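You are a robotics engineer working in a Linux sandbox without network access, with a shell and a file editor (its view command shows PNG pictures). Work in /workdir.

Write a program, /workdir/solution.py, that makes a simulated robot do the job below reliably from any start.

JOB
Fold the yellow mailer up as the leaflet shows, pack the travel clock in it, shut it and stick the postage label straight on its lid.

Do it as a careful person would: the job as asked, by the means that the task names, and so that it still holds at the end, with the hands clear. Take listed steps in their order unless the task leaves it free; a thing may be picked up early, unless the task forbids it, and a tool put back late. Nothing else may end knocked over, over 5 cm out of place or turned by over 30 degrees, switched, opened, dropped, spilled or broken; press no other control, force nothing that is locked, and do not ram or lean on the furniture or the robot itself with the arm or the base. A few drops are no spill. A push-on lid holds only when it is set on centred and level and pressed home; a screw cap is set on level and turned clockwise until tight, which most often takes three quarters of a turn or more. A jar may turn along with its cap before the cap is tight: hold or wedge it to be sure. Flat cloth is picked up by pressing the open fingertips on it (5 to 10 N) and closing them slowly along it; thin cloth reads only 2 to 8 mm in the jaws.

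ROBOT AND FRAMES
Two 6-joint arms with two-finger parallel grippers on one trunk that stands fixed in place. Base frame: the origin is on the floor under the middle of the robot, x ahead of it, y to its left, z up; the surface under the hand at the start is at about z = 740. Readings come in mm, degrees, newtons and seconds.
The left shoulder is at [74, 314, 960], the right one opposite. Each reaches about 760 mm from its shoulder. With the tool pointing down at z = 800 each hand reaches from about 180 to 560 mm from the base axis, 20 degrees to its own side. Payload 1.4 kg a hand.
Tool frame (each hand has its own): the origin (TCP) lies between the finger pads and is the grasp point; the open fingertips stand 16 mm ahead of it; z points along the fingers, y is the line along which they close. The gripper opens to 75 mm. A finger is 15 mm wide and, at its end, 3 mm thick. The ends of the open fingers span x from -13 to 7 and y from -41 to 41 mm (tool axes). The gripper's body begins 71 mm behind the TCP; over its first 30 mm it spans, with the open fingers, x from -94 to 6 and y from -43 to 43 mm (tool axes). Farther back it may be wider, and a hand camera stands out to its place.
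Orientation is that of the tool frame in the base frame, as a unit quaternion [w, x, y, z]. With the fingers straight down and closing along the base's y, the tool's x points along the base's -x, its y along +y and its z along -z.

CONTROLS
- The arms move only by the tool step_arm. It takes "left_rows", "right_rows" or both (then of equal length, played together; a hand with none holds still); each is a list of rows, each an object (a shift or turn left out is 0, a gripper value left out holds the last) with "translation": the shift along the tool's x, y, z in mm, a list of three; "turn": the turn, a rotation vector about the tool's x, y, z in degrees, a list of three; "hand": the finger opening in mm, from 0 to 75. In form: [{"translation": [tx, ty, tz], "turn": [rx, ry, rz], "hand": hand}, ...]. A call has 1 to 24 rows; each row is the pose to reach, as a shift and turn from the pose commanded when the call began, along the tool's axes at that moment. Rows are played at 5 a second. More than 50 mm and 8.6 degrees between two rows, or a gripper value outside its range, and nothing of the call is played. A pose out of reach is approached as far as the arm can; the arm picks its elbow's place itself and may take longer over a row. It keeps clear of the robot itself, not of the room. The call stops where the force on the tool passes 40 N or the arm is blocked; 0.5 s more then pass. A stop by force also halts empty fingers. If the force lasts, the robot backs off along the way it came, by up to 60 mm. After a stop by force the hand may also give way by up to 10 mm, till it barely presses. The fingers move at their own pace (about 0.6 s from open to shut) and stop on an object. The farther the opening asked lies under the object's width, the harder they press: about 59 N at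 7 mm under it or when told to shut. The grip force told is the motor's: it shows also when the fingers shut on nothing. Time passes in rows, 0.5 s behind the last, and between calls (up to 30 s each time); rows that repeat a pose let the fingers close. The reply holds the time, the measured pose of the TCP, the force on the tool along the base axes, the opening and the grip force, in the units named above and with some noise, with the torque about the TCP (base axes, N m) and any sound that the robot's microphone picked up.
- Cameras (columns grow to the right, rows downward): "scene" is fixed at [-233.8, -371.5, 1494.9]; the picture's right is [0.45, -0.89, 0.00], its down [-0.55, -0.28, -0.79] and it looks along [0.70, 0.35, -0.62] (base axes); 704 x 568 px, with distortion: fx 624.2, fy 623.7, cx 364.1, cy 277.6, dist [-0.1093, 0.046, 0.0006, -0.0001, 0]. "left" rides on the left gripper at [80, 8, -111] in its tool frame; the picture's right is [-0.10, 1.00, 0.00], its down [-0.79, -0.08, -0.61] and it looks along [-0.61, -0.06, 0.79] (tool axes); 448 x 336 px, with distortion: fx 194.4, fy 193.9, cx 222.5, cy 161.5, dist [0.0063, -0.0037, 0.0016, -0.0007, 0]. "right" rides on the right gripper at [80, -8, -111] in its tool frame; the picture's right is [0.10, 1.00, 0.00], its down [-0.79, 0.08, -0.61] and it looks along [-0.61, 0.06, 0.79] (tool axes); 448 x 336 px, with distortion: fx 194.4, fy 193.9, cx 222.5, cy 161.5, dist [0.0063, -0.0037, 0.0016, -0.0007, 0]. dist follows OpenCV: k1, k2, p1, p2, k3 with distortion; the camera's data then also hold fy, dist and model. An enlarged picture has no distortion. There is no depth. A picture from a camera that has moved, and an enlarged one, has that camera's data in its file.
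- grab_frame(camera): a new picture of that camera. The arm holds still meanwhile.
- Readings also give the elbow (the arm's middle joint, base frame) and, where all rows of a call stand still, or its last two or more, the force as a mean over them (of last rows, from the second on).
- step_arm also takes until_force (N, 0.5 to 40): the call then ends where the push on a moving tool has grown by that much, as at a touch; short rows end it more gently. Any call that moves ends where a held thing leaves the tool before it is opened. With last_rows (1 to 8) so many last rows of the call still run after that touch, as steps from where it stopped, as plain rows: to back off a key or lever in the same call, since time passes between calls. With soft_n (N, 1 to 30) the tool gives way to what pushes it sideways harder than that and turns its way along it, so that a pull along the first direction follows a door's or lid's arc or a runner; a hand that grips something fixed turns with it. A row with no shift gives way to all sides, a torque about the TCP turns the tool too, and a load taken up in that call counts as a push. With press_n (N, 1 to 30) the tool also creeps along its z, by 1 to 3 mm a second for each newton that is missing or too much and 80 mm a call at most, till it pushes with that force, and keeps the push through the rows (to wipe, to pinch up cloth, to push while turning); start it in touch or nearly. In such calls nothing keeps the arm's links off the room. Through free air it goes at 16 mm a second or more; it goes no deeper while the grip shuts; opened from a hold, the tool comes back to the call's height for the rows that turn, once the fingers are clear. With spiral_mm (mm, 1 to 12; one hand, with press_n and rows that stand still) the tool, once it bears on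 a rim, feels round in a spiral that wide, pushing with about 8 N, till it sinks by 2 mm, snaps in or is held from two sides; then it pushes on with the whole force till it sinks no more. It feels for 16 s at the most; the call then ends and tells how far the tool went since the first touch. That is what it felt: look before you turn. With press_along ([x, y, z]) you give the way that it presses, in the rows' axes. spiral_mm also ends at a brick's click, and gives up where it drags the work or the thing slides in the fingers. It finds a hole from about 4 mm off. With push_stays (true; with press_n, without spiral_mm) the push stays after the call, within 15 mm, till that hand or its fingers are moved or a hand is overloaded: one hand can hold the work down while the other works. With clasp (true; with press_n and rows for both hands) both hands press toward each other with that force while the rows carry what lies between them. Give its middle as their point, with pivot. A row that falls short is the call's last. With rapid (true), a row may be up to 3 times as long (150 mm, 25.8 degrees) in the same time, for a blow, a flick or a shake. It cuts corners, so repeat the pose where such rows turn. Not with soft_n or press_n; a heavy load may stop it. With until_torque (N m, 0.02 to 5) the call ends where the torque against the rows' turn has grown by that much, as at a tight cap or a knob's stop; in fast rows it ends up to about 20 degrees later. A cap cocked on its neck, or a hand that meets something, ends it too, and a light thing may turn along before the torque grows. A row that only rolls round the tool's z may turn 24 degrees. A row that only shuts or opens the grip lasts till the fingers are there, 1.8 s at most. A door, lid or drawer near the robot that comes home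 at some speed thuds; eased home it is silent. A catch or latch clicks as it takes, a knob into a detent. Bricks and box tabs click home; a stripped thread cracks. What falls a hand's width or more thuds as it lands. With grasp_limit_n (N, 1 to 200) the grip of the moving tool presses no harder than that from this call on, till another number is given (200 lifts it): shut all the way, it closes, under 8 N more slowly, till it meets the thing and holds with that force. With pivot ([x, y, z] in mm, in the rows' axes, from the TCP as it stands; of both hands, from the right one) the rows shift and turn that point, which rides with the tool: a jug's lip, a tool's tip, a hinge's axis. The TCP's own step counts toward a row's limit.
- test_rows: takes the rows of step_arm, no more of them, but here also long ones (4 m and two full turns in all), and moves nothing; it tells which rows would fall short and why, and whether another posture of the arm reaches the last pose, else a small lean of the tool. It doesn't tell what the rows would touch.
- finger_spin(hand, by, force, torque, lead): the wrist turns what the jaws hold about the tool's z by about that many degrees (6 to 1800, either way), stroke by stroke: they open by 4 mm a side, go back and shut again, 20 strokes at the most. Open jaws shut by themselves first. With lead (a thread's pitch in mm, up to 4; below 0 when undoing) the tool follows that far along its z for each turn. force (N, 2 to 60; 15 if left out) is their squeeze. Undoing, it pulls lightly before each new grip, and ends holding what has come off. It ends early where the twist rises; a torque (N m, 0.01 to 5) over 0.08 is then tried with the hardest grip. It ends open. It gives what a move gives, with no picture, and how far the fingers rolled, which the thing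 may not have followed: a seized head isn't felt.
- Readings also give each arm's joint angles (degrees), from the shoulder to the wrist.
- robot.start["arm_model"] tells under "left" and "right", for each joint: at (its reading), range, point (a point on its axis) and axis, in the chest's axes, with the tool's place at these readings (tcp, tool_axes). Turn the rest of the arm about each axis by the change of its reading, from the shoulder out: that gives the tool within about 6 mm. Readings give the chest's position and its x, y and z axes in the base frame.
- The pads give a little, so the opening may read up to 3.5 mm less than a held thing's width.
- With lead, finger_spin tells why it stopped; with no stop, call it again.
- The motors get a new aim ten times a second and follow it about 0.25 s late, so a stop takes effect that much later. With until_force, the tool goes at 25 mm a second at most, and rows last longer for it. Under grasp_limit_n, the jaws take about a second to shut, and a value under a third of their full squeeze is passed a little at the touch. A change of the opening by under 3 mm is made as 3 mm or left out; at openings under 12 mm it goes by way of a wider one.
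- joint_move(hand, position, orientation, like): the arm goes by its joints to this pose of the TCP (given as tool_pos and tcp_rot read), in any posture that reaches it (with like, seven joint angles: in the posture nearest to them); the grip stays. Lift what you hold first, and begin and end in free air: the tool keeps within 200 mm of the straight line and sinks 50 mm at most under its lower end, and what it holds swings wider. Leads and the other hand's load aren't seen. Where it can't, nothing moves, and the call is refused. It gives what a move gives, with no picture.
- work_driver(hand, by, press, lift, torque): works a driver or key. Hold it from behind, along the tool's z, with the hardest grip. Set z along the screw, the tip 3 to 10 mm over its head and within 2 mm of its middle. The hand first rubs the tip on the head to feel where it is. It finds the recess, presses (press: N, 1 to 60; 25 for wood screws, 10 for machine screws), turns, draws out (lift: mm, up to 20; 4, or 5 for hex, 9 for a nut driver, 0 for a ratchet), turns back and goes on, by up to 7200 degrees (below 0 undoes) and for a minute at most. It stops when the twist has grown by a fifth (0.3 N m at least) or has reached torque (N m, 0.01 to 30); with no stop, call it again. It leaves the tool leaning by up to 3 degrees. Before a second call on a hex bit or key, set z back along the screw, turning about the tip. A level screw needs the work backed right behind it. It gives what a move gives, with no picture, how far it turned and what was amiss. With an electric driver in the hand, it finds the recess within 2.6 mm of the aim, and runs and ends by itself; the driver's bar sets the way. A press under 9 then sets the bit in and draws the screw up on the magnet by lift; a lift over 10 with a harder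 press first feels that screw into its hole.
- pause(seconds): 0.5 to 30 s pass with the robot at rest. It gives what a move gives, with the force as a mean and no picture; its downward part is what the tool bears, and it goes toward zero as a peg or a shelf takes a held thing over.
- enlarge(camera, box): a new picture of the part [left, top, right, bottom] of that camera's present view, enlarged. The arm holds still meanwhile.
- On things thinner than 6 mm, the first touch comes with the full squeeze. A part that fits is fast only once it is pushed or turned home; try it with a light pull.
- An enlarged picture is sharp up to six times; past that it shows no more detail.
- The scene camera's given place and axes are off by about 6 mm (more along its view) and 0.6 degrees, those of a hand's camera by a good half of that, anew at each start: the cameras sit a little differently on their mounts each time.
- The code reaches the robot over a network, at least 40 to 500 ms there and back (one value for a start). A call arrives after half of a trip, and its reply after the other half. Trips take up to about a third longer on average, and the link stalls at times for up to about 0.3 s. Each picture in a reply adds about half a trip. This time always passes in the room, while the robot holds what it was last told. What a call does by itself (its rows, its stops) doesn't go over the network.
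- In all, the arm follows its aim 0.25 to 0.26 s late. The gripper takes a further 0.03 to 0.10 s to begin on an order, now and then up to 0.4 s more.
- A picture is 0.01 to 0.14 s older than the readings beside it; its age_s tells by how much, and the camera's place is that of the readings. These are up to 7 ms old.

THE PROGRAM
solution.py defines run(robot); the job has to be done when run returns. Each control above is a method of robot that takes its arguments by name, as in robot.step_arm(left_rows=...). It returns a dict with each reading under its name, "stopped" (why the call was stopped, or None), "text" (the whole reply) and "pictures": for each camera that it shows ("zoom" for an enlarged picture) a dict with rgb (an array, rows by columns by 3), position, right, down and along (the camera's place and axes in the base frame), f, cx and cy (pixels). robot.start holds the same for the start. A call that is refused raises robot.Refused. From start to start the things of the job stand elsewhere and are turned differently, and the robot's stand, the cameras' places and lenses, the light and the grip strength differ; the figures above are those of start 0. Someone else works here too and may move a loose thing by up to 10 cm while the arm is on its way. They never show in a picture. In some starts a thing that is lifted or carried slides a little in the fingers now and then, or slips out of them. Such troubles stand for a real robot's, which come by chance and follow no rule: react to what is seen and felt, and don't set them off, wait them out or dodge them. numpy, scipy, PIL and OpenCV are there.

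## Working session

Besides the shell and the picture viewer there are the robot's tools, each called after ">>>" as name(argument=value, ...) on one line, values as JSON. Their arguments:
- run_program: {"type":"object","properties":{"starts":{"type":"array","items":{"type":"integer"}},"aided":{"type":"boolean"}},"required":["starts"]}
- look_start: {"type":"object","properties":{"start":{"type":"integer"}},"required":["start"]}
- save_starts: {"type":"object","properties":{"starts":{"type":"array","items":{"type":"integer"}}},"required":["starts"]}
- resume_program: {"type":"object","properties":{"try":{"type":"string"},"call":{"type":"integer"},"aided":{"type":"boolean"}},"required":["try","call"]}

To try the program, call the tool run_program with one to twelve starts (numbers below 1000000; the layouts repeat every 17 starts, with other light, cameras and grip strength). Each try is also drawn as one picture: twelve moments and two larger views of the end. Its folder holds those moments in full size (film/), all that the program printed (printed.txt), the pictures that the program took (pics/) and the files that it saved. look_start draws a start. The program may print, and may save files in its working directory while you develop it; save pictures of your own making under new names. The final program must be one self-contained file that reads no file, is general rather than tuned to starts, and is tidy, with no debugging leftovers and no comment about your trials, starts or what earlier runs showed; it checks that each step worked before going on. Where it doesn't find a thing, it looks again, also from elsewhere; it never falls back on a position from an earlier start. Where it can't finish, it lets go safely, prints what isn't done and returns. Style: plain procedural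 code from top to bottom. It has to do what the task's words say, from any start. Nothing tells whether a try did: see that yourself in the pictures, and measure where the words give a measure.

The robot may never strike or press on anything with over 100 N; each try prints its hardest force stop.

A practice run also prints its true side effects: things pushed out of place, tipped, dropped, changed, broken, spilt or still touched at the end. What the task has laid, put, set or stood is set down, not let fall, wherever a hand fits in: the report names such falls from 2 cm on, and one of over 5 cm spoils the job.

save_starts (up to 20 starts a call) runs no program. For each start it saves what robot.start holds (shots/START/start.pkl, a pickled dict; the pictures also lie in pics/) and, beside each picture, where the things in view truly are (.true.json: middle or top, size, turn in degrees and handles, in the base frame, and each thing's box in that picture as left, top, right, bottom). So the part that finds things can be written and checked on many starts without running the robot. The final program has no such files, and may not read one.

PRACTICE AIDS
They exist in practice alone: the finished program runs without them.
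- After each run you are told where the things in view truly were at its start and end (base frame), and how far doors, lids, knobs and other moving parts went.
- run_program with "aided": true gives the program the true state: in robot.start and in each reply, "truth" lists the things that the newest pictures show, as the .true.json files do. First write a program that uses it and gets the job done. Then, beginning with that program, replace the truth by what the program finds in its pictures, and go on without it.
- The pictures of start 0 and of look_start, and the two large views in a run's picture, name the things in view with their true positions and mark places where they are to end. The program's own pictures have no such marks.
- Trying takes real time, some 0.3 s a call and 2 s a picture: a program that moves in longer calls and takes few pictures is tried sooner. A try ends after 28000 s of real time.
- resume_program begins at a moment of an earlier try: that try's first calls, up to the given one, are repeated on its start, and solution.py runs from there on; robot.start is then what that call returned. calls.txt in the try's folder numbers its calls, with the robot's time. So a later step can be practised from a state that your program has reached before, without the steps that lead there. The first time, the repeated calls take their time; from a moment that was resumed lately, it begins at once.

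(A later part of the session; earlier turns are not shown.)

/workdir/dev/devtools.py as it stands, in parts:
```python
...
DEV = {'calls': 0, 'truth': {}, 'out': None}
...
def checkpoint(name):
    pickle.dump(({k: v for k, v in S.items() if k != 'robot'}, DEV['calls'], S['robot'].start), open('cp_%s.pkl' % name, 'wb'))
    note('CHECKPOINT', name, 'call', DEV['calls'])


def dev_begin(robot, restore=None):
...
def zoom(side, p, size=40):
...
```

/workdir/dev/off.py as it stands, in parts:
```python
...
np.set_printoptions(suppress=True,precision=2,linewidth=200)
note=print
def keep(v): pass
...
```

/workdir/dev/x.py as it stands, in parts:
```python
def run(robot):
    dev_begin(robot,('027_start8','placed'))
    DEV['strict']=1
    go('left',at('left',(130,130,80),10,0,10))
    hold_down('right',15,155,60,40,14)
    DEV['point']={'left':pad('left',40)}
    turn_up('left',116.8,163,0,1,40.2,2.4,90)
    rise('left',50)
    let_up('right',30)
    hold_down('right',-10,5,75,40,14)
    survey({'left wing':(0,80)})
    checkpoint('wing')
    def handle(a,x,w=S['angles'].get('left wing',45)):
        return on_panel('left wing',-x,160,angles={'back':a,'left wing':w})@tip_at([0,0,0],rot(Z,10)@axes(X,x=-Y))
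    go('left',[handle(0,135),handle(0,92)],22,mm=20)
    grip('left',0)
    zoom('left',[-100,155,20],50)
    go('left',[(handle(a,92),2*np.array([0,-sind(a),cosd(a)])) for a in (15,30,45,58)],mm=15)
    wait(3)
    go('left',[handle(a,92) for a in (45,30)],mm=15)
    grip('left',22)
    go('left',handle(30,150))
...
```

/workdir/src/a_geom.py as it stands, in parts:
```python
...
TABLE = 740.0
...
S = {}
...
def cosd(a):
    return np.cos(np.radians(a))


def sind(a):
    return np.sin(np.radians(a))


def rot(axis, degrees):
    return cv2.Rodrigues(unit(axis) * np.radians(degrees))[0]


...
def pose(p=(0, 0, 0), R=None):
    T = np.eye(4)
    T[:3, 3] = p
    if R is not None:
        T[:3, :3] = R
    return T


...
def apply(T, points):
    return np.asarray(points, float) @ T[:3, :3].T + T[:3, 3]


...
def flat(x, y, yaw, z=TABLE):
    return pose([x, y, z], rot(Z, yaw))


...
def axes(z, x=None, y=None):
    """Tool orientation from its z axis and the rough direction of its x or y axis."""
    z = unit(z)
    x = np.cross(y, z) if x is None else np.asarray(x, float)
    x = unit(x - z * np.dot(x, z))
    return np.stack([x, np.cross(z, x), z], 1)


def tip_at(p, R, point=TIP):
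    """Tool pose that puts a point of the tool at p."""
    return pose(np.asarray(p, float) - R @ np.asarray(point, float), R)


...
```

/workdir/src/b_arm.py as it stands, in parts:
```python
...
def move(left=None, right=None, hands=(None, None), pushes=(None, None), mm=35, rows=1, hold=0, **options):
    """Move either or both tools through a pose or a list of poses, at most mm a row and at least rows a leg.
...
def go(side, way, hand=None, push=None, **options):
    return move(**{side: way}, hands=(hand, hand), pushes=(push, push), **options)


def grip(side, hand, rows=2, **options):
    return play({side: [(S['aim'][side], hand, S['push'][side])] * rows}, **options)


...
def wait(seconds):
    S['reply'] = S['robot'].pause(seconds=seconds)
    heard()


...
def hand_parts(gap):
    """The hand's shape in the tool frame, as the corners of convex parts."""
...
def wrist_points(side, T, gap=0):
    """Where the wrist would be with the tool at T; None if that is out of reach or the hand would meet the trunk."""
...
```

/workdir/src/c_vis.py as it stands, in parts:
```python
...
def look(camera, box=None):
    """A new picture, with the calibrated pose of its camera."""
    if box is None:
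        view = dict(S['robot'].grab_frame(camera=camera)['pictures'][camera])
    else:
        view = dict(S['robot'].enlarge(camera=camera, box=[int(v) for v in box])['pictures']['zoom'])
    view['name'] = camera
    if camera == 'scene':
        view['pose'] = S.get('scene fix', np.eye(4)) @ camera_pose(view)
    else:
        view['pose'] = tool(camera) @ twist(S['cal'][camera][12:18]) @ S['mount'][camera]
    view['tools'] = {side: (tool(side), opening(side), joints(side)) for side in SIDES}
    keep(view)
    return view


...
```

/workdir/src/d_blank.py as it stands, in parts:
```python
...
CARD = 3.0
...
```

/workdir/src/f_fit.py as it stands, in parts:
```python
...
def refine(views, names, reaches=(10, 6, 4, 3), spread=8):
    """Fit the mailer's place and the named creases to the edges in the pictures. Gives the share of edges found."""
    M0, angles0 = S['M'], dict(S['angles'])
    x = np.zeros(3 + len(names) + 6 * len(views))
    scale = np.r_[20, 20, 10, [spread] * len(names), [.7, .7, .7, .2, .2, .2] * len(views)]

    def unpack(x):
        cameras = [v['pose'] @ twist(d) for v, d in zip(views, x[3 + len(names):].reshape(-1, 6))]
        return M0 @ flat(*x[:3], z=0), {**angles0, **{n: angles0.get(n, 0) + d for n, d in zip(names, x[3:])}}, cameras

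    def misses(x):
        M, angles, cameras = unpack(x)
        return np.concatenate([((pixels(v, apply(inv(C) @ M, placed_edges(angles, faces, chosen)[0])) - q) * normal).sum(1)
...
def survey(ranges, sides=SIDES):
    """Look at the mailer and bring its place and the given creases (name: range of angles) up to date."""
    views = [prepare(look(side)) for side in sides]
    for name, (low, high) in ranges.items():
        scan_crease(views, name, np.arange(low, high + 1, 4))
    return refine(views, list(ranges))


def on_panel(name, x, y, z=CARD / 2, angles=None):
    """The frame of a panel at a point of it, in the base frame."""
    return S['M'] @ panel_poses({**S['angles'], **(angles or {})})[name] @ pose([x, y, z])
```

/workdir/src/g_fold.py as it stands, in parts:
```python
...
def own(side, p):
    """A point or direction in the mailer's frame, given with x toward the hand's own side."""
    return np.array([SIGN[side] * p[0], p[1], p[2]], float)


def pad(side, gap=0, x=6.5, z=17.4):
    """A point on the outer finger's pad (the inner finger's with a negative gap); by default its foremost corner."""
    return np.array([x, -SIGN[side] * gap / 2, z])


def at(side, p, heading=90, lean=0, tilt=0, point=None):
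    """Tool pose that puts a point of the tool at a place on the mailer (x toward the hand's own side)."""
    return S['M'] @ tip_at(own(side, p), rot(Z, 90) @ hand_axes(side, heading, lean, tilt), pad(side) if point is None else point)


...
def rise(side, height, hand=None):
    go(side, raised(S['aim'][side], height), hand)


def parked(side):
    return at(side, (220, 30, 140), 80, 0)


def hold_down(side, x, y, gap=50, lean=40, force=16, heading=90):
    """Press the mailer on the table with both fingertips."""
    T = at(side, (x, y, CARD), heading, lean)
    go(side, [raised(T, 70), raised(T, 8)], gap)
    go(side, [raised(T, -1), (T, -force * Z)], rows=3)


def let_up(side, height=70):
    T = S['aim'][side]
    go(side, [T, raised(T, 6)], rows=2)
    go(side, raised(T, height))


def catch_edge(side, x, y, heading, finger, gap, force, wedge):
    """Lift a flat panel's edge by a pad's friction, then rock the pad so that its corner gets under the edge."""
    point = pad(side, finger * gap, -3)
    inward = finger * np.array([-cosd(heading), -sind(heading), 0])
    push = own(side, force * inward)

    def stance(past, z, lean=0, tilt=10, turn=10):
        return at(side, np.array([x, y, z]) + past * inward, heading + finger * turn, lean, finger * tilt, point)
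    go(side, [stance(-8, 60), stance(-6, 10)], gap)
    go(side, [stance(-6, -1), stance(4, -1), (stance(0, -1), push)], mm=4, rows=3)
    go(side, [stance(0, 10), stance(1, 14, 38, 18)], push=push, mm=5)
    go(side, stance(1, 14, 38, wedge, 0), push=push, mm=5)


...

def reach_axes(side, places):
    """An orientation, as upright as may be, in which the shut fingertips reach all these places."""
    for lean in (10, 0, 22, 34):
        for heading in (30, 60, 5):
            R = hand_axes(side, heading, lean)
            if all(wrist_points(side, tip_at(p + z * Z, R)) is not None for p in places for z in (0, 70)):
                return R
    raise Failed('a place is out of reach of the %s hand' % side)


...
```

>>> resume_program(try="027_start8", call=61, aided=true)

```text
start 8: the program ran to its end; ended at 216 s after 87 calls; force stops 0; side effects: lp mailer lid is still touched; picture: runs/032_start8/film.png
truly, at the start (base frame, mm): yellow mailer middle [394.0, 2.0, 741.0], turned -104.0 degrees; travel clock middle [454.0, 381.0, 752.0], turned -168.0 degrees; yellow mailer inside top [398.0, 1.0, 743.0], turned -104.0 degrees; postage label middle [493.0, -245.0, 815.0], turned -107.0 degrees; yellow mailer right inner wall middle [353.0, -159.0, 741.0], turned to 0.0 degrees (shut 90.0, open 0.0); yellow mailer right wall top middle [360.0, -134.0, 741.0], turned to 0.0 degrees (shut 90.0, open 0.0); yellow mailer right front ear middle [296.0, -84.0, 741.0], turned to -0.0 degrees (shut 90.0, open 0.0); yellow mailer right outer wall middle [367.0, -107.0, 741.0], turned to -0.0 degrees (shut 90.0, open 0.0); yellow mailer right back ear middle [440.0, -120.0, 741.0], turned to 0.0 degrees (shut 90.0, open 0.0); yellow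 mailer front wall middle [321.0, 20.0, 741.0], turned to 0.0 degrees (shut 90.0, open 0.0); yellow mailer back wall middle [467.0, -17.0, 741.0], turned to -0.0 degrees (shut 90.0, open 0.0); yellow mailer right lid wing middle [517.0, -126.0, 741.0], turned to 0.0 degrees (shut 90.0, open 0.0); label feeder middle [532.0, -257.0, 777.0], turned -107.0 degrees; yellow mailer lid middle [539.0, -35.0, 741.0], turned to -0.0 degrees (shut 90.0, open 0.0); yellow mailer left front ear middle [348.0, 124.0, 741.0], turned to -0.0 degrees (shut 90.0, open 0.0); yellow mailer left outer wall middle [422.0, 111.0, 741.0], turned to -0.0 degrees (shut 90.0, open 0.0)
truly, at the end (base frame, mm): yellow mailer middle [357.0, 56.0, 742.0], turned -92.0 degrees; travel clock middle [454.0, 381.0, 752.0], turned -168.0 degrees; yellow mailer inside top [361.0, 56.0, 743.0], turned -92.0 degrees; postage label middle [493.0, -245.0, 815.0], turned -107.0 degrees; yellow mailer left lid wing middle [510.0, 146.0, 742.0], turned to 0.7 degrees (shut 90.0, open 0.0); yellow mailer lid middle [506.0, 52.0, 741.0], turned to 0.0 degrees (shut 90.0, open 0.0); yellow mailer right lid wing middle [505.0, -42.0, 742.0], turned to 0.1 degrees (shut 90.0, open 0.0); yellow mailer tuck flap middle [576.0, 50.0, 741.0], turned to 0.1 degrees (shut 90.0, open 0.0); yellow mailer left back ear middle [434.0, 161.0, 742.0], turned to 0.0 degrees (shut 90.0, open 0.0); yellow mailer back wall middle [432.0, 54.0, 741.0], turned to -0.0 degrees (shut 90.0, open 0.0); yellow mailer right back ear middle [428.0, -53.0, 742.0], turned to 0.1 degrees (shut 90.0, open 0.0); yellow mailer left outer wall middle [360.0, 169.0, 742.0], turned to -0.0 degrees (shut 90.0, open 0.0); yellow mailer left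 wall top middle [360.0, 196.0, 742.0], turned to 0.1 degrees (shut 90.0, open 0.0); yellow mailer left inner wall middle [361.0, 222.0, 742.0], turned to -0.0 degrees (shut 90.0, open 0.0); yellow mailer right outer wall middle [354.0, -56.0, 742.0], turned to 0.0 degrees (shut 90.0, open 0.0); yellow mailer right wall top middle [353.0, -84.0, 742.0], turned to 0.2 degrees (shut 90.0, open 0.0)
truly, parts that move: yellow mailer right inner wall turns from 90 (shut) to 0 (open) degrees: 0 at the start, 0 to 0 on the way, -0 at the end; yellow mailer right wall top turns from 90 (shut) to 0 (open) degrees: 0 at the start, 0 to 0.2 on the way, 0.2 at the end; yellow mailer right front ear turns from 90 (shut) to 0 (open) degrees: -0 at the start, -0 to -0 on the way, 0 at the end; yellow mailer right outer wall turns from 90 (shut) to 0 (open) degrees: -0 at the start, -0 to -0 on the way, 0 at the end; yellow mailer right back ear turns from 90 (shut) to 0 (open) degrees: 0 at the start, 0 to 0.1 on the way, 0.1 at the end; yellow mailer front wall turns from 90 (shut) to 0 (open) degrees: 0 at the start, 0 to 0 on the way, 0 at the end; yellow mailer back wall turns from 90 (shut) to 0 (open) degrees: -0 at the start, -0 to -0 on the way, -0 at the end; yellow mailer right lid wing turns from 90 (shut) to 0 (open) degrees: 0 at the start, 0 to 0.1 on the way, 0.1 at the end
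```

```bash
cd /workdir; ./nt
```

```text
runs/032_start8
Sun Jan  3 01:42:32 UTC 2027
f6 ((0,10,10),(20,10,10),(35,30,0)): [0.0 in2.9 z0.8] [6.5 in3.4 z1.5] [9.7 in6.8 z1.8] [9.6 in7.4 z1.5]
f6 ((0,20,10),(20,20,10),(35,30,5)): [0.5 in2.6 z1.3] [2.4 in3.7 z2.0] [1.3 in3.9 z2.0] [1.6 in4.4 z2.0]
f6 ((0,15,10),(20,25,10),(35,40,10)): [0.0 in2.7 z1.4] [1.6 in4.1 z2.3] [1.9 in4.1 z1.9] [1.6 in4.7 z1.9]
f6 ((0,20,5),(20,20,5),(35,30,5)): [1.0 in3.3 z1.5] [5.8 in4.5 z1.9] [8.5 in5.9 z2.1] [8.5 in6.8 z1.5]
f6 ((0,30,10),(20,30,10),(35,35,10)): [1.0 in2.3 z1.9] [1.3 in4.0 z2.7] [1.4 in4.2 z2.0] [1.3 in4.4 z2.3]
f6 ((0,20,20),(20,30,20),(35,40,15)): [1.4 in0.4 z1.7] [7.5 in2.4 z2.8] [10.4 in6.2 z2.2] [10.8 in8.4 z2.0]
f6 ((10,20,20),(25,30,15),(42,35,10)): [0.0 in2.3 z2.0] [0.0 in22.8 z8.1] [0.0 in31.1 z6.3] [0.0 in34.9 z6.9]
f4 ((0,10,10),(20,10,10),(35,30,0)): [0.1 in1.6 z1.1] [6.2 in2.0 z1.4] [6.9 in4.5 z1.5] [6.8 in5.0 z1.0]
f4 ((0,20,10),(20,20,10),(35,30,5)): [0.9 in1.1 z1.2] [6.3 in2.5 z1.4] [7.7 in4.8 z1.7] [7.7 in5.9 z1.6]
f4 ((0,15,10),(20,25,10),(35,40,10)): [0.1 in1.0 z0.6] [1.7 in3.0 z2.4] [1.8 in2.9 z2.1] [1.5 in3.6 z1.4]
f4 ((0,20,5),(20,20,5),(35,30,5)): [1.2 in2.2 z1.3] [5.5 in3.7 z1.9] [7.9 in4.9 z1.9] [7.8 in5.8 z1.8]
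f4 ((0,30,10),(20,30,10),(35,35,10)): [1.0 in1.5 z1.4] [1.3 in3.0 z2.1] [1.4 in2.9 z2.1] [1.3 in3.5 z1.6]
f4 ((0,20,20),(20,30,20),(35,40,15)): [0.9 in-0.5 z1.9] [6.8 in1.7 z2.4] [1.3 in3.1 z2.7] [0.9 in3.6 z1.5]
f4 ((10,20,20),(25,30,15),(42,35,10)): [0.0 in1.4 z2.1] [0.1 in3.2 z2.1] [0.1 in3.2 z1.7] [0.0 in3.6 z1.4]
```

```bash
cd /workdir; python3 - <<'EOF'
s=open('src/g_fold.py').read()
a=s.index("def catch_edge"); b=s.index("def reach_axes")
s=s[:a]+'''def catch_edge(side, x, y, heading, finger, gap, force):
    """Get a fingertip under a flat panel: press the pad on its edge and rock the finger on the table."""
    inward = finger * np.array([-cosd(heading), -sind(heading), 0])
    push = own(side, force * inward)

    def stance(past, z, lean=0, tilt=10, turn=10):
        return at(side, np.array([x, y, z]) + past * inward, heading + finger * turn, lean, finger * tilt, pad(side, finger * gap))
    go(side, [stance(-9, 50), stance(-7, 8)], gap)
    go(side, [stance(-7, -1), stance(2, -1), (stance(-1, 0), push - 2.5 * Z)], mm=4, rows=2)
    go(side, [(stance(-1, 0, 22, 10, 9), push - Z), (stance(1, 0, 38, 32, 0), push)])
    return inward


def turn_up(side, x, y, heading, finger, length, force, top, seconds=0):
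    """Catch a flat panel at its free edge, turn it up about its crease and let it spring back."""
    gap = 40
    inward = catch_edge(side, x, y, heading, finger, gap, force + 3.6)

    def stance(a, load=1):
        out, along = sind(a) * Z - cosd(a) * inward, cosd(a) * Z + sind(a) * inward
        p = np.array([x, y, CARD / 2]) + length * inward + (length - np.interp(a, [45, 85], [5, 10])) * out - 2 * along
        push = np.interp(a, [0, 130], [.75, 1.3]) * along - np.interp(a, [20, 45, 85], [1.1, .7, 0]) * out
        tilt = finger * np.interp(a, [50, 95, 130], [32, 0, -10])
        return at(side, p, heading, 38, tilt, pad(side, finger * gap)), own(side, load * force * push)
    go(side, [stance(a) for a in np.linspace(25, top, int(top / 12))], mm=6)
    if seconds:
        wait(seconds)
    way = [stance(a * top, load) for a, load in ((.85, .6), (.7, .3), (.55, 0), (.35, 0))]
    go(side, way + [pose(S['M'][:3, :3] @ own(side, -22 * inward)) @ way[-1][0]], rows=2)


'''+s[b:]
open('src/g_fold.py','w').write(s)
s=open('dev/x.py').read()
s=s.replace("hold_down('right',15,155,60,40,14)","hold_down('right',40,155,70,40,20)").replace("    checkpoint('wing')\n","    checkpoint('wing')\n    if S['angles'].get('left wing',45)<30: return\n")
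open('dev/x.py','w').write(s)
EOF
./dry; ./mk
```

```text
run:32 !lshort=-9
run:34 !lshort=-4
seconds 58.8
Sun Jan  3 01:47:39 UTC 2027
```

>>> resume_program(try="027_start8", call=61, aided=true)

```text
start 8: the program ran to its end; ended at 152 s after 40 calls; force stops 0; side effects: lp mailer right inner is still touched; picture: runs/033_start8/film.png
truly, at the start (base frame, mm): yellow mailer middle [394.0, 2.0, 741.0], turned -104.0 degrees; travel clock middle [454.0, 381.0, 752.0], turned -168.0 degrees; yellow mailer inside top [398.0, 1.0, 743.0], turned -104.0 degrees; postage label middle [493.0, -245.0, 815.0], turned -107.0 degrees; yellow mailer right inner wall middle [353.0, -159.0, 741.0], turned to 0.0 degrees (shut 90.0, open 0.0); yellow mailer right wall top middle [360.0, -134.0, 741.0], turned to 0.0 degrees (shut 90.0, open 0.0); yellow mailer right front ear middle [296.0, -84.0, 741.0], turned to -0.0 degrees (shut 90.0, open 0.0); yellow mailer right outer wall middle [367.0, -107.0, 741.0], turned to -0.0 degrees (shut 90.0, open 0.0); yellow mailer right back ear middle [440.0, -120.0, 741.0], turned to 0.0 degrees (shut 90.0, open 0.0); yellow mailer front wall middle [321.0, 20.0, 741.0], turned to 0.0 degrees (shut 90.0, open 0.0); yellow mailer back wall middle [467.0, -17.0, 741.0], turned to -0.0 degrees (shut 90.0, open 0.0); yellow mailer right lid wing middle [517.0, -126.0, 741.0], turned to 0.0 degrees (shut 90.0, open 0.0); label feeder middle [532.0, -257.0, 777.0], turned -107.0 degrees; yellow mailer lid middle [539.0, -35.0, 741.0], turned to -0.0 degrees (shut 90.0, open 0.0); yellow mailer left front ear middle [348.0, 124.0, 741.0], turned to -0.0 degrees (shut 90.0, open 0.0); yellow mailer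 left outer wall middle [422.0, 111.0, 741.0], turned to -0.0 degrees (shut 90.0, open 0.0)
truly, at the end (base frame, mm): yellow mailer middle [353.0, 56.0, 742.0], turned -90.0 degrees; travel clock middle [454.0, 381.0, 752.0], turned -168.0 degrees; yellow mailer inside top [357.0, 56.0, 743.0], turned -90.0 degrees; postage label middle [493.0, -245.0, 815.0], turned -107.0 degrees; yellow mailer right inner wall middle [352.0, -111.0, 741.0], turned to 0.1 degrees (shut 90.0, open 0.0); yellow mailer right wall top middle [352.0, -84.0, 741.0], turned to -0.0 degrees (shut 90.0, open 0.0); yellow mailer right outer wall middle [352.0, -57.0, 742.0], turned to -0.1 degrees (shut 90.0, open 0.0); yellow mailer left lid wing middle [439.0, 145.0, 835.0], turned to 44.4 degrees (shut 90.0, open 0.0); yellow mailer right front ear middle [278.0, -51.0, 742.0], turned to 1.3 degrees (shut 90.0, open 0.0); yellow mailer right back ear middle [417.0, -51.0, 760.0], turned to -6.7 degrees (shut 90.0, open 0.0); yellow mailer left back ear middle [415.0, 163.0, 762.0], turned to 0.0 degrees (shut 90.0, open 0.0); yellow mailer left inner wall middle [353.0, 222.0, 742.0], turned to -0.0 degrees (shut 90.0, open 0.0); yellow mailer left wall top middle [353.0, 196.0, 742.0], turned to 0.1 degrees (shut 90.0, open 0.0); yellow mailer right lid wing middle [459.0, -35.0, 825.0], turned to -40.4 degrees (shut 90.0, open 0.0); yellow mailer left outer wall middle [353.0, 168.0, 742.0], turned to 0.0 degrees (shut 90.0, open 0.0); yellow mailer lid middle [449.0, 55.0, 829.0], turned to 0.8 degrees (shut 90.0, open 0.0)
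truly, parts that move: yellow mailer right inner wall turns from 90 (shut) to 0 (open) degrees: 0 at the start, 0 to 3.4 on the way, 0.1 at the end; yellow mailer right wall top turns from 90 (shut) to 0 (open) degrees: 0 at the start, -0.1 to 4.5 on the way, -0 at the end; yellow mailer right front ear turns from 90 (shut) to 0 (open) degrees: -0 at the start, -0 to 12.6 on the way, 1.3 at the end; yellow mailer right outer wall turns from 90 (shut) to 0 (open) degrees: -0 at the start, -0.1 to 13.6 on the way, -0.1 at the end; yellow mailer right back ear turns from 90 (shut) to 0 (open) degrees: 0 at the start, -18.3 to 0 on the way, -6.7 at the end; yellow mailer front wall turns from 90 (shut) to 0 (open) degrees: 0 at the start, 0 to 0 on the way, 0 at the end; yellow mailer back wall turns from 90 (shut) to 0 (open) degrees: -0 at the start, -0 to 111.3 on the way, 68.2 at the end; yellow mailer right lid wing turns from 90 (shut) to 0 (open) degrees: 0 at the start, -70.6 to 0.1 on the way, -40.4 at the end
```

```bash
cd /workdir; ./nt; ./show - all 60-999 4 400
```

```text
runs/033_start8
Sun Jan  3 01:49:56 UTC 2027
#62 t86 L(-130.6 138.2 83.0) e(-1.5 1.7 1.6) f(0.5 -0.1 -1) o75.1 R(213.4 32.4 140.8) e(0.1 2.6 -0.6) f(0.0 -0.1 0) o75.1  M 356 56 742 y-92 t0 |  
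#63 t89 L(-129.8 139.2 82.0) e(-0.7 2.8 0.6) f(0.4 -0.0 -0) o75.1 R(36.2 154.8 14.0) e(0.3 -0.2 -2.2) f(0.4 -0.1 1) o69.9  |  !rfeeder=9
#64 t91 R(38.9 150.5 2.8) e(3.0 -4.5 -5.4) f(0.1 -0.1 -19) o69.9  M 356 56 742 y-91 t0 |  !rfeeder=9
#65 t92 L(-126.1 163.4 5.3) e(-2.3 0.4 -2.7) f(-0.1 -0.1 1) o40.0  |  
#66 t95 L(-114.6 164.9 0.8) e(3.2 1.9 0.8) f(5.7 -0.1 -3) o40.3  |  
#67 t97 L(-110.0 163.2 1.8) e(5.8 0.2 1.8) f(5.2 -0.1 1) o40.6  | lw=10 
#68 t100 L(-74.9 162.3 32.5) e(3.7 -0.7 0.8) f(2.0 0.8 -1) o40.3  M 356 56 742 y-92 t0 | lw=96 
#69 t103 L(-128.5 162.0 16.1) e(1.1 -1.0 -2.1) f(-0.3 -0.5 1) o40.0  | lw=47 
#70 t104 L(-130.2 165.2 70.3) e(-0.6 2.2 2.1) f(0.7 1.1 -1) o40.0  | lw=47 
#71 t106 R(36.7 152.9 11.3) e(0.7 -2.1 -3.0) f(0.7 -0.1 1) o69.9  M 356 56 742 y-91 t0 | lw=47 !rfeeder=9
#72 t106 R(35.6 155.5 40.1) e(-0.3 0.5 1.9) f(-0.0 0.2 -1) o69.9  | lw=47 
#73 t108 R(-13.7 1.5 13.0) e(0.4 -3.5 -3.3) f(1.3 -0.3 2) o75.1  | lw=47 
#74 t110 R(-11.2 0.1 6.1) e(2.9 -4.9 -2.1) f(-0.3 -0.0 -14) o75.1  M 357 57 741 y-92 t0 | lw=47 
  fit 0.67/228 d(-0.8 -4.5 -0.0) lw=44/47
CHECKPOINT wing call 76
#77 t113 L(-99.9 153.0 -3.6) e(-0.2 -0.9 0.4) f(0.1 0.1 -0) o22.0 R(-10.2 4.6 6.0) e(3.0 -4.9 -2.3) f(-0.5 0.0 -14) o75.1  | lw=47 
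#78 t114 L(-100.2 153.0 -4.0) e(-0.4 -0.8 -0.1) f(0.0 -0.0 -0) o2.0  | lw=43 
#80 t116 L(-101.7 109.9 80.3) e(-1.9 -0.4 -5.1) f(-0.5 -3.0 3) o2.0 R(-10.6 3.5 6.2) e(2.7 -6.0 -2.0) f(-0.3 0.1 -14) o75.1  M 356 57 741 y-91 t0 | B=57 lw=44 
#81 t120  | B=57 lw=44 
#82 t121 L(-102.9 140.9 43.5) e(-3.2 -1.9 -4.5) f(0.8 0.4 1) o2.0  | B=28 L=1 lw=44 
#83 t122 L(-103.3 142.7 44.5) e(-3.6 -0.1 -3.5) f(0.8 0.3 1) o22.0  | B=27 L=1 lw=44 
#84 t123 L(-140.8 121.2 82.5) e(0.7 -1.5 -0.3) f(0.4 0.7 0) o22.0  | B=27 L=1 lw=44 
#85 t125 L(-141.9 121.5 82.5) e(-0.4 -1.3 -0.3) f(0.8 1.0 -0) o22.0 R(-12.8 4.8 11.7) e(0.4 -4.7 -2.5) f(0.6 0.2 1) o75.1  | B=27 L=1 lw=44 
#86 t126 R(-15.6 9.8 40.4) e(-2.3 0.3 2.2) f(-0.1 0.2 -0) o75.1  | B=27 L=1 lw=44 
#87 t128 R(176.9 -0.2 12.0) e(-1.6 -0.2 -2.7) f(0.7 -0.3 3) o69.9  | L=1 lw=44 
#88 t130 R(182.7 -6.6 2.4) e(4.2 -6.6 -4.3) f(0.2 -0.3 -23) o69.9  M 356 57 742 y-91 t0 | L=1 lw=44 
  fit 0.78/292 d(2.4 1.5 0.1) B=24/27 L=4/1 lw=56/44
CHECKPOINT lid call 90
#91 t133 L(-60.8 161.9 9.0) e(-2.6 3.3 0.3) f(1.4 0.6 -0) o0.0 R(180.2 -8.4 2.4) e(4.1 -6.7 -4.3) f(0.3 -0.3 -23) o69.9  | B=27 L=1 lw=44 !lshort=-9
#93 t136 L(-60.4 85.2 120.7) e(-2.3 10.7 15.7) f(2.6 0.3 -7) o0.0  M 356 54 769 y-91 t14 | B=83 L=9 T=-3 lw=44 ro=8 rt=4 ri=2 rfe=6 rbe=-8 rw=-2 !lshort=-11
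#95 t139 L(-60.8 39.5 105.7) e(-2.6 54.9 45.2) f(10.5 4.8 -23) o0.0 R(181.9 -8.7 2.2) e(5.8 -6.9 -4.5) f(0.0 -0.4 -23) o69.9  M 352 53 762 y-90 t14 | B=111 L=-4 T=-8 lw=44 ro=14 rfe=13 rbe=-18 rw=-70 
#98 t148  | B=111 L=-4 T=-8 lw=44 ro=14 rfe=13 rbe=-18 rw=-71 
#99 t150 L(-60.6 116.5 97.9) e(-2.4 7.5 7.1) f(1.1 -0.5 -3) o0.0  M 353 53 769 y-90 t13 | B=68 L=-1 lw=44 ro=6 rt=4 ri=3 rfe=4 rbe=-7 rw=-40 
#100 t152 L(-176.8 108.9 91.9) e(-0.6 -0.1 1.1) f(0.2 0.0 -0) o0.0  M 353 56 742 y-90 t0 | L=1 lw=44 rfe=1 rbe=-7 rw=-40 
CHECKPOINT back call 101
```

View /workdir/pics/m.png

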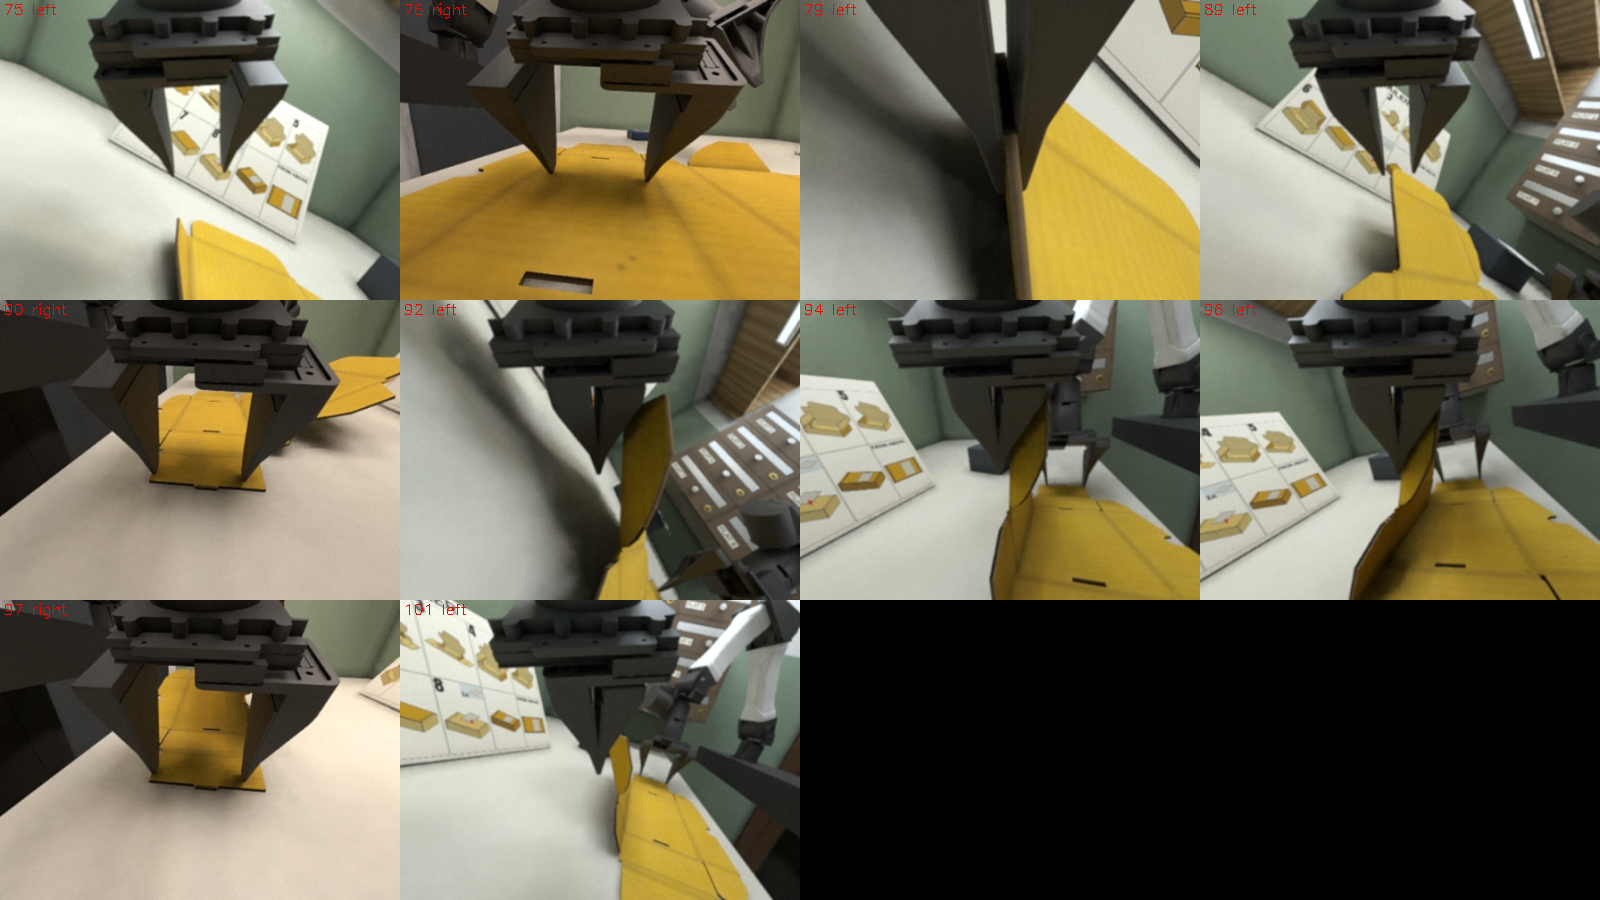

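```bash
cd /workdir; cat >> dev/devtools.py <<'EOF'
def okay(side, T, gap=0, floor=8):
    c = hand_parts(gap).reshape(-1, 3)
    return apply(T, c[c[:, 2] < -30])[:, 2].min() > TABLE + floor and wrist_points(side, T, gap) is not None


def span(values, test):
    good = [v for v in values if test(v)]
    return '%d..%d' % (good[0], good[-1]) if good else '-'


EOF
cat > dev/t.py <<'EOF'
def run(robot):
    dev_begin(robot,('027_start8','placed'))
    print(S['model']['left']['low'],S['model']['left']['high'])
    for y0 in (0,150):
      S['M']=flat(348,y0,-90); print('y0',y0)
      for a in (0,15,30,45,60,75,90,105,120,140):
        print(a,['w%d: '%w+span(range(-80,60,10),lambda l:okay('left',on_panel('left wing',-92,160,angles={'back':a,'left wing':w})@tip_at([0,0,0],rot(Z,l)@axes(X,x=-Y)))) for w in (70,45,25,0)])
EOF
./dry t
```

```text
[-145.  -85.   26.  -85.    5. -115.] [170. 115. 172.  85. 175. 115.]
y0 0
0 ['w70: 0..40', 'w45: -10..40', 'w25: -', 'w0: -']
15 ['w70: -20..40', 'w45: -20..30', 'w25: -10..20', 'w0: -']
30 ['w70: -30..30', 'w45: -30..30', 'w25: -30..10', 'w0: -']
45 ['w70: -50..30', 'w45: -50..20', 'w25: -40..10', 'w0: -']
60 ['w70: -70..10', 'w45: -70..10', 'w25: -60..0', 'w0: -40..-10']
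75 ['w70: -80..0', 'w45: -80..0', 'w25: -80..0', 'w0: -80..-10']
90 ['w70: -80..-20', 'w45: -80..-20', 'w25: -80..-10', 'w0: -80..-10']
105 ['w70: -80..-30', 'w45: -80..-30', 'w25: -80..-20', 'w0: -80..-10']
120 ['w70: -80..-80', 'w45: -80..-50', 'w25: -80..-40', 'w0: -80..-10']
140 ['w70: -', 'w45: -', 'w25: -70..-60', 'w0: -80..-60']
y0 150
0 ['w70: -10..40', 'w45: 0..40', 'w25: -', 'w0: -']
15 ['w70: -20..40', 'w45: -20..30', 'w25: 0..20', 'w0: -']
30 ['w70: -40..30', 'w45: -30..30', 'w25: -10..10', 'w0: -']
45 ['w70: -50..20', 'w45: -50..20', 'w25: -30..10', 'w0: -']
60 ['w70: -70..10', 'w45: -70..10', 'w25: -60..0', 'w0: -']
75 ['w70: -80..-10', 'w45: -80..0', 'w25: -80..0', 'w0: -80..-30']
90 ['w70: -80..-30', 'w45: -80..-10', 'w25: -80..-10', 'w0: -80..-40']
105 ['w70: -80..-50', 'w45: -80..-30', 'w25: -80..-20', 'w0: -80..-40']
120 ['w70: -80..-80', 'w45: -80..-70', 'w25: -80..-30', 'w0: -80..-40']
140 ['w70: -', 'w45: -', 'w25: -', 'w0: -']Traceback (most recent call last):
  File "/workdir/./dry", line 26, in <module>
    print('seconds',DEV['rows']/5)
                    ~~~^^^^^^^^
KeyError: 'rows'
```

```bash
cd /workdir; python3 - <<'EOF'
s=open('src/f_fit.py').read()
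s=s.replace("[.7, .7, .7, .2, .2, .2] * len(views)]","np.outer([1 + v['load'] / 2 for v in views], [.7, .7, .7, .2, .2, .2]).ravel()]")
open('src/f_fit.py','w').write(s)
s=open('src/c_vis.py').read()
s=s.replace("    view['name'] = camera\n","    view['name'], view['load'] = camera, np.linalg.norm(S['push'].get(camera, 10))\n")
open('src/c_vis.py','w').write(s)
s=open('dry').read()
s=s.replace("DEV['rows']/5)","DEV.get('rows',0)/5)")
open('dry','w').write(s)
s=open('src/g_fold.py').read()
s+='''def raise_front_wall():
    go('right', at('right', (110, -70, 90), 80, 10))
    hold_down('left', 40, 40, 70, 40, 26)
    turn_up('right', 45, -99.6, 90, -1, 48.1, 4, 142, 7)
    go('right', [at('right', (70, -70, 90), 80, 20), parked('right')])
    let_up('left', 40)


def raise_wing():
    move(at('left', (140, 110, 80), 10, 5, 10), at('right', (60, 150, 90), 90, 35))
    hold_down('right', 35, 155, 70, 35, 20)
    turn_up('left', 116.8, 154, 0, 1, 40.2, 2.4, 88)
    rise('left', 50)
    let_up('right', 70)


def wing_handle(back, x=92, wing=None, pivot=0):
    angles = {'back': back, 'left wing': S['angles']['left wing'] if wing is None else wing}
    return on_panel('left wing', -x, 158, angles=angles) @ tip_at([0, 0, 0], rot(Z, pivot) @ axes(X, x=-Y), [-2, 0, 16])


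def raise_back_wall():
    hold_down('right', 20, -18, 35, 38, 20)
    go('left', [wing_handle(0, 135, pivot=5), wing_handle(0, pivot=5)], 22, mm=20)
    grip('left', 0, grasp_limit_n=14)

    def stance(a, load):
        wing = S['angles']['left wing'] - np.interp(a, [70, 105], [0, 18])
        return wing_handle(a, 92, wing, np.interp(a, [45, 105], [5, -28])), load * np.array([0, -sind(a), cosd(a)])
    go('left', [stance(a, 1.8) for a in np.linspace(15, 104, 7)], mm=15)
    zoom('left', [-100, 30, 100], 50)
    wait(4)
    go('left', [(wing_handle(a, pivot=-28), None) for a in (85, 70, 58)], mm=15)
    grip('left', 22, grasp_limit_n=200)
    go('left', wing_handle(58, 150, pivot=-28))
    let_up('right', 70)


def set_back_wall():
    def behind(a, x=55, r=103):
        p = (x, 51.5 + r * cosd(a) + 4 * sind(a), r * sind(a) - 4 * cosd(a))
        T = at('right', p, 100, 45, np.interp(a, [45, 90, 130], [30, 0, -10]))
        return T, np.interp(a, [60, 100, 135], [0, 1.8, 2.4]) * np.array([0, -sind(a), cosd(a)])
    first = S['angles']['back'] - 14
    move(at('left', (180, 0, 90), 90, 35), [at('right', (170, 0, 100), 90, 40), behind(first, 170)])
    hold_down('left', 172, 0, 70, 35, 25)
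    go('right', behind(first), 0)
    look('right')
    go('right', [behind(a) for a in np.linspace(first, 95, 4)], mm=15)
    go('right', [behind(a) for a in np.linspace(105, 143, 4)], mm=15)
    look('right'); look('left')
    wait(7)
    go('right', [behind(a) for a in (130, 110, 90, 68)] + [behind(68, 170)], mm=20)
    let_up('left')


'''
open('src/g_fold.py','w').write(s)
EOF
cat > dev/x.py <<'EOF'
def run(robot):
    dev_begin(robot,('027_start8','placed'))
    DEV['strict']=1
    S['angles']={'left wing':45,'back':58} if 'DRY' in globals() else {}
    DEV['point']={'left':pad('left',40),'right':pad('right',-40)}
    raise_front_wall()
    survey({'front':(0,96)})
    checkpoint('front')
    raise_wing()
    survey({'left wing':(0,80)})
    checkpoint('wing')
    if S['angles']['left wing']<30: return
    DEV['point']={}
    raise_back_wall()
    survey({'back':(0,80),'lid':(-8,20),'left wing':(20,70)})
    checkpoint('lid')
    if S['angles']['back']<45: return
    set_back_wall()
    survey({'back':(50,96),'lid':(-8,20),'left wing':(20,70),'right wing':(-8,20)})
    checkpoint('back')
EOF
sed -i 's/^note=print/note=print; DRY=1/' dry; ./dry; ./mk
```

```text
run:6 raise_front_wall:110 turn_up:59 catch_edge:51 !hands=9
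run:6 raise_front_wall:110 turn_up:59 catch_edge:52 !rslab=153
run:6 raise_front_wall:110 turn_up:67 !rslab=157
run:18 set_back_wall:151 !rshort=-9
run:18 set_back_wall:153 !rshort=-22
run:18 set_back_wall:155 !rshort=-22
seconds 89.6
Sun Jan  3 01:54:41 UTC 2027
```

```bash
cd /workdir; cat > dev/t.py <<'EOF'
def run(robot):
    dev_begin(robot,('027_start8','placed'))
    for side,y0 in (('right',30),('right',150),('left',30)):
      S['M']=flat(352,y0,-90); print(side,y0)
      for a in (45,60,90,140):
        r=103;p = (55, 51.5 + r * cosd(a) + 4 * sind(a), r * sind(a) - 4 * cosd(a))
        print(a,['h%d l%d: '%(h,l)+span(range(-40,50,5),lambda t:okay(side,at(side,p,h,l,t))) for h in (75,90,100) for l in (25,45,65)])
EOF
./dry t
```

```text
right 30
45 ['h75 l25: -40..15', 'h75 l45: -40..40', 'h75 l65: -40..45', 'h90 l25: -40..10', 'h90 l45: -40..20', 'h90 l65: -40..40', 'h100 l25: -40..5', 'h100 l45: -40..15', 'h100 l65: -40..25']
60 ['h75 l25: -40..20', 'h75 l45: -40..45', 'h75 l65: -40..45', 'h90 l25: -40..15', 'h90 l45: -40..25', 'h90 l65: -40..45', 'h100 l25: -40..10', 'h100 l45: -40..20', 'h100 l65: -40..30']
90 ['h75 l25: -40..35', 'h75 l45: -40..45', 'h75 l65: -40..45', 'h90 l25: -40..25', 'h90 l45: -40..40', 'h90 l65: -40..45', 'h100 l25: -40..15', 'h100 l45: -40..25', 'h100 l65: -40..40']
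140 ['h75 l25: -40..45', 'h75 l45: -40..45', 'h75 l65: -40..45', 'h90 l25: -40..40', 'h90 l45: -40..45', 'h90 l65: -40..45', 'h100 l25: -40..35', 'h100 l45: -40..45', 'h100 l65: -40..45']
right 150
45 ['h75 l25: -40..-5', 'h75 l45: -40..30', 'h75 l65: -40..45', 'h90 l25: -40..-5', 'h90 l45: -40..10', 'h90 l65: -40..40', 'h100 l25: -40..-10', 'h100 l45: -40..5', 'h100 l65: -40..20']
60 ['h75 l25: -40..0', 'h75 l45: -40..35', 'h75 l65: -40..45', 'h90 l25: -40..-5', 'h90 l45: -40..15', 'h90 l65: -40..45', 'h100 l25: -40..-5', 'h100 l45: -40..5', 'h100 l65: -40..25']
90 ['h75 l25: -40..15', 'h75 l45: -40..45', 'h75 l65: -40..45', 'h90 l25: -40..5', 'h90 l45: -40..30', 'h90 l65: -40..45', 'h100 l25: -40..5', 'h100 l45: -40..20', 'h100 l65: -40..45']
140 ['h75 l25: -40..45', 'h75 l45: -40..45', 'h75 l65: -40..45', 'h90 l25: -40..30', 'h90 l45: -40..45', 'h90 l65: -40..45', 'h100 l25: -40..20', 'h100 l45: -40..40', 'h100 l65: -40..45']
left 30
45 ['h75 l25: -40..25', 'h75 l45: -40..45', 'h75 l65: -40..45', 'h90 l25: -40..20', 'h90 l45: -40..25', 'h90 l65: -40..35', 'h100 l25: -40..15', 'h100 l45: -40..20', 'h100 l65: -40..20']
60 ['h75 l25: -40..30', 'h75 l45: -40..45', 'h75 l65: -40..45', 'h90 l25: -40..20', 'h90 l45: -40..30', 'h90 l65: -40..40', 'h100 l25: -40..15', 'h100 l45: -40..20', 'h100 l65: -40..25']
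90 ['h75 l25: -40..35', 'h75 l45: -40..45', 'h75 l65: -40..45', 'h90 l25: -40..25', 'h90 l45: -40..35', 'h90 l65: -40..45', 'h100 l25: -40..20', 'h100 l45: -40..25', 'h100 l65: -40..30']
140 ['h75 l25: -40..45', 'h75 l45: -40..45', 'h75 l65: -30..45', 'h90 l25: -40..45', 'h90 l45: -40..45', 'h90 l65: -40..45', 'h100 l25: -40..40', 'h100 l45: -40..45', 'h100 l65: -40..45']
seconds 0.0
```

```bash
cd /workdir; python3 - <<'EOF'
s=open('src/g_fold.py').read()
s=s.replace("at('right', p, 100, 45, np.interp(a, [45, 90, 130], [30, 0, -10]))","at('right', p, np.interp(a, [45, 90], [92, 102]), 58, np.interp(a, [45, 90, 130], [20, 0, -10]))")
s=s.replace("stance(1, 0, 38, 32, 0)","stance(1, 0, 38, 26, 0)").replace("[32, 0, -10]","[26, 0, -10]")
s=s.replace("hold_down('left', 40, 40, 70, 40, 26)","hold_down('left', 35, 55, 70, 40, 30)")
open('src/g_fold.py','w').write(s)
EOF
./dry; ./mk
```

```text
seconds 89.2
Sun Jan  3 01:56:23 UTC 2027
```

>>> resume_program(try="027_start8", call=61, aided=true)

```text
start 8: the program ran to its end; ended at 191 s after 56 calls; force stops 0; side effects: none; picture: runs/034_start8/film.png
truly, at the start (base frame, mm): yellow mailer middle [394.0, 2.0, 741.0], turned -104.0 degrees; travel clock middle [454.0, 381.0, 752.0], turned -168.0 degrees; yellow mailer inside top [398.0, 1.0, 743.0], turned -104.0 degrees; postage label middle [493.0, -245.0, 815.0], turned -107.0 degrees; yellow mailer right inner wall middle [353.0, -159.0, 741.0], turned to 0.0 degrees (shut 90.0, open 0.0); yellow mailer right wall top middle [360.0, -134.0, 741.0], turned to 0.0 degrees (shut 90.0, open 0.0); yellow mailer right front ear middle [296.0, -84.0, 741.0], turned to -0.0 degrees (shut 90.0, open 0.0); yellow mailer right outer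 wall middle [367.0, -107.0, 741.0], turned to -0.0 degrees (shut 90.0, open 0.0); yellow mailer right back ear middle [440.0, -120.0, 741.0], turned to 0.0 degrees (shut 90.0, open 0.0); yellow mailer front wall middle [321.0, 20.0, 741.0], turned to 0.0 degrees (shut 90.0, open 0.0); yellow mailer back wall middle [467.0, -17.0, 741.0], turned to -0.0 degrees (shut 90.0, open 0.0); yellow mailer right lid wing middle [517.0, -126.0, 741.0], turned to 0.0 degrees (shut 90.0, open 0.0); label feeder middle [532.0, -257.0, 777.0], turned -107.0 degrees; yellow mailer lid middle [539.0, -35.0, 741.0], turned to -0.0 degrees (shut 90.0, open 0.0); yellow mailer left front ear middle [348.0, 124.0, 741.0], turned to -0.0 degrees (shut 90.0, open 0.0); yellow mailer left outer wall middle [422.0, 111.0, 741.0], turned to -0.0 degrees (shut 90.0, open 0.0)
truly, at the end (base frame, mm): yellow mailer middle [353.0, 57.0, 742.0], turned -88.0 degrees; travel clock middle [454.0, 381.0, 752.0], turned -168.0 degrees; yellow mailer inside top [357.0, 57.0, 743.0], turned -88.0 degrees; postage label middle [493.0, -245.0, 815.0], turned -107.0 degrees; yellow mailer left inner wall middle [349.0, 223.0, 741.0], turned to 0.2 degrees (shut 90.0, open 0.0); yellow mailer right lid wing middle [423.0, -35.0, 839.0], turned to 1.4 degrees (shut 90.0, open 0.0); yellow mailer left wall top middle [349.0, 197.0, 742.0], turned to -0.2 degrees (shut 90.0, open 0.0); yellow mailer left lid wing middle [406.0, 147.0, 841.0], turned to 48.5 degrees (shut 90.0, open 0.0); yellow mailer left outer wall middle [350.0, 170.0, 742.0], turned to 0.0 degrees (shut 90.0, open 0.0); yellow mailer left back ear middle [406.0, 166.0, 764.0], turned to -1.2 degrees (shut 90.0, open 0.0); yellow mailer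 right back ear middle [412.0, -48.0, 764.0], turned to -1.2 degrees (shut 90.0, open 0.0); yellow mailer left front ear middle [276.0, 162.0, 742.0], turned to 1.3 degrees (shut 90.0, open 0.0); yellow mailer right inner wall middle [358.0, -109.0, 742.0], turned to -0.0 degrees (shut 90.0, open 0.0); yellow mailer right wall top middle [357.0, -83.0, 742.0], turned to 0.2 degrees (shut 90.0, open 0.0); yellow mailer right outer wall middle [356.0, -55.0, 741.0], turned to -0.0 degrees (shut 90.0, open 0.0); label feeder middle [532.0, -257.0, 777.0], turned -107.0 degrees
truly, parts that move: yellow mailer right inner wall turns from 90 (shut) to 0 (open) degrees: 0 at the start, 0 to 0 on the way, -0 at the end; yellow mailer right wall top turns from 90 (shut) to 0 (open) degrees: 0 at the start, 0 to 0.2 on the way, 0.2 at the end; yellow mailer right front ear turns from 90 (shut) to 0 (open) degrees: -0 at the start, -0 to -0 on the way, 0 at the end; yellow mailer right outer wall turns from 90 (shut) to 0 (open) degrees: -0 at the start, -0.1 to 0.1 on the way, -0 at the end; yellow mailer right back ear turns from 90 (shut) to 0 (open) degrees: 0 at the start, -4.7 to 0 on the way, -1.2 at the end; yellow mailer front wall turns from 90 (shut) to 0 (open) degrees: 0 at the start, 0 to 1.5 on the way, 0.1 at the end; yellow mailer back wall turns from 90 (shut) to 0 (open) degrees: -0 at the start, -0 to 93.5 on the way, 93.5 at the end; yellow mailer right lid wing turns from 90 (shut) to 0 (open) degrees: 0 at the start, 0 to 4.5 on the way, 1.4 at the end
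```

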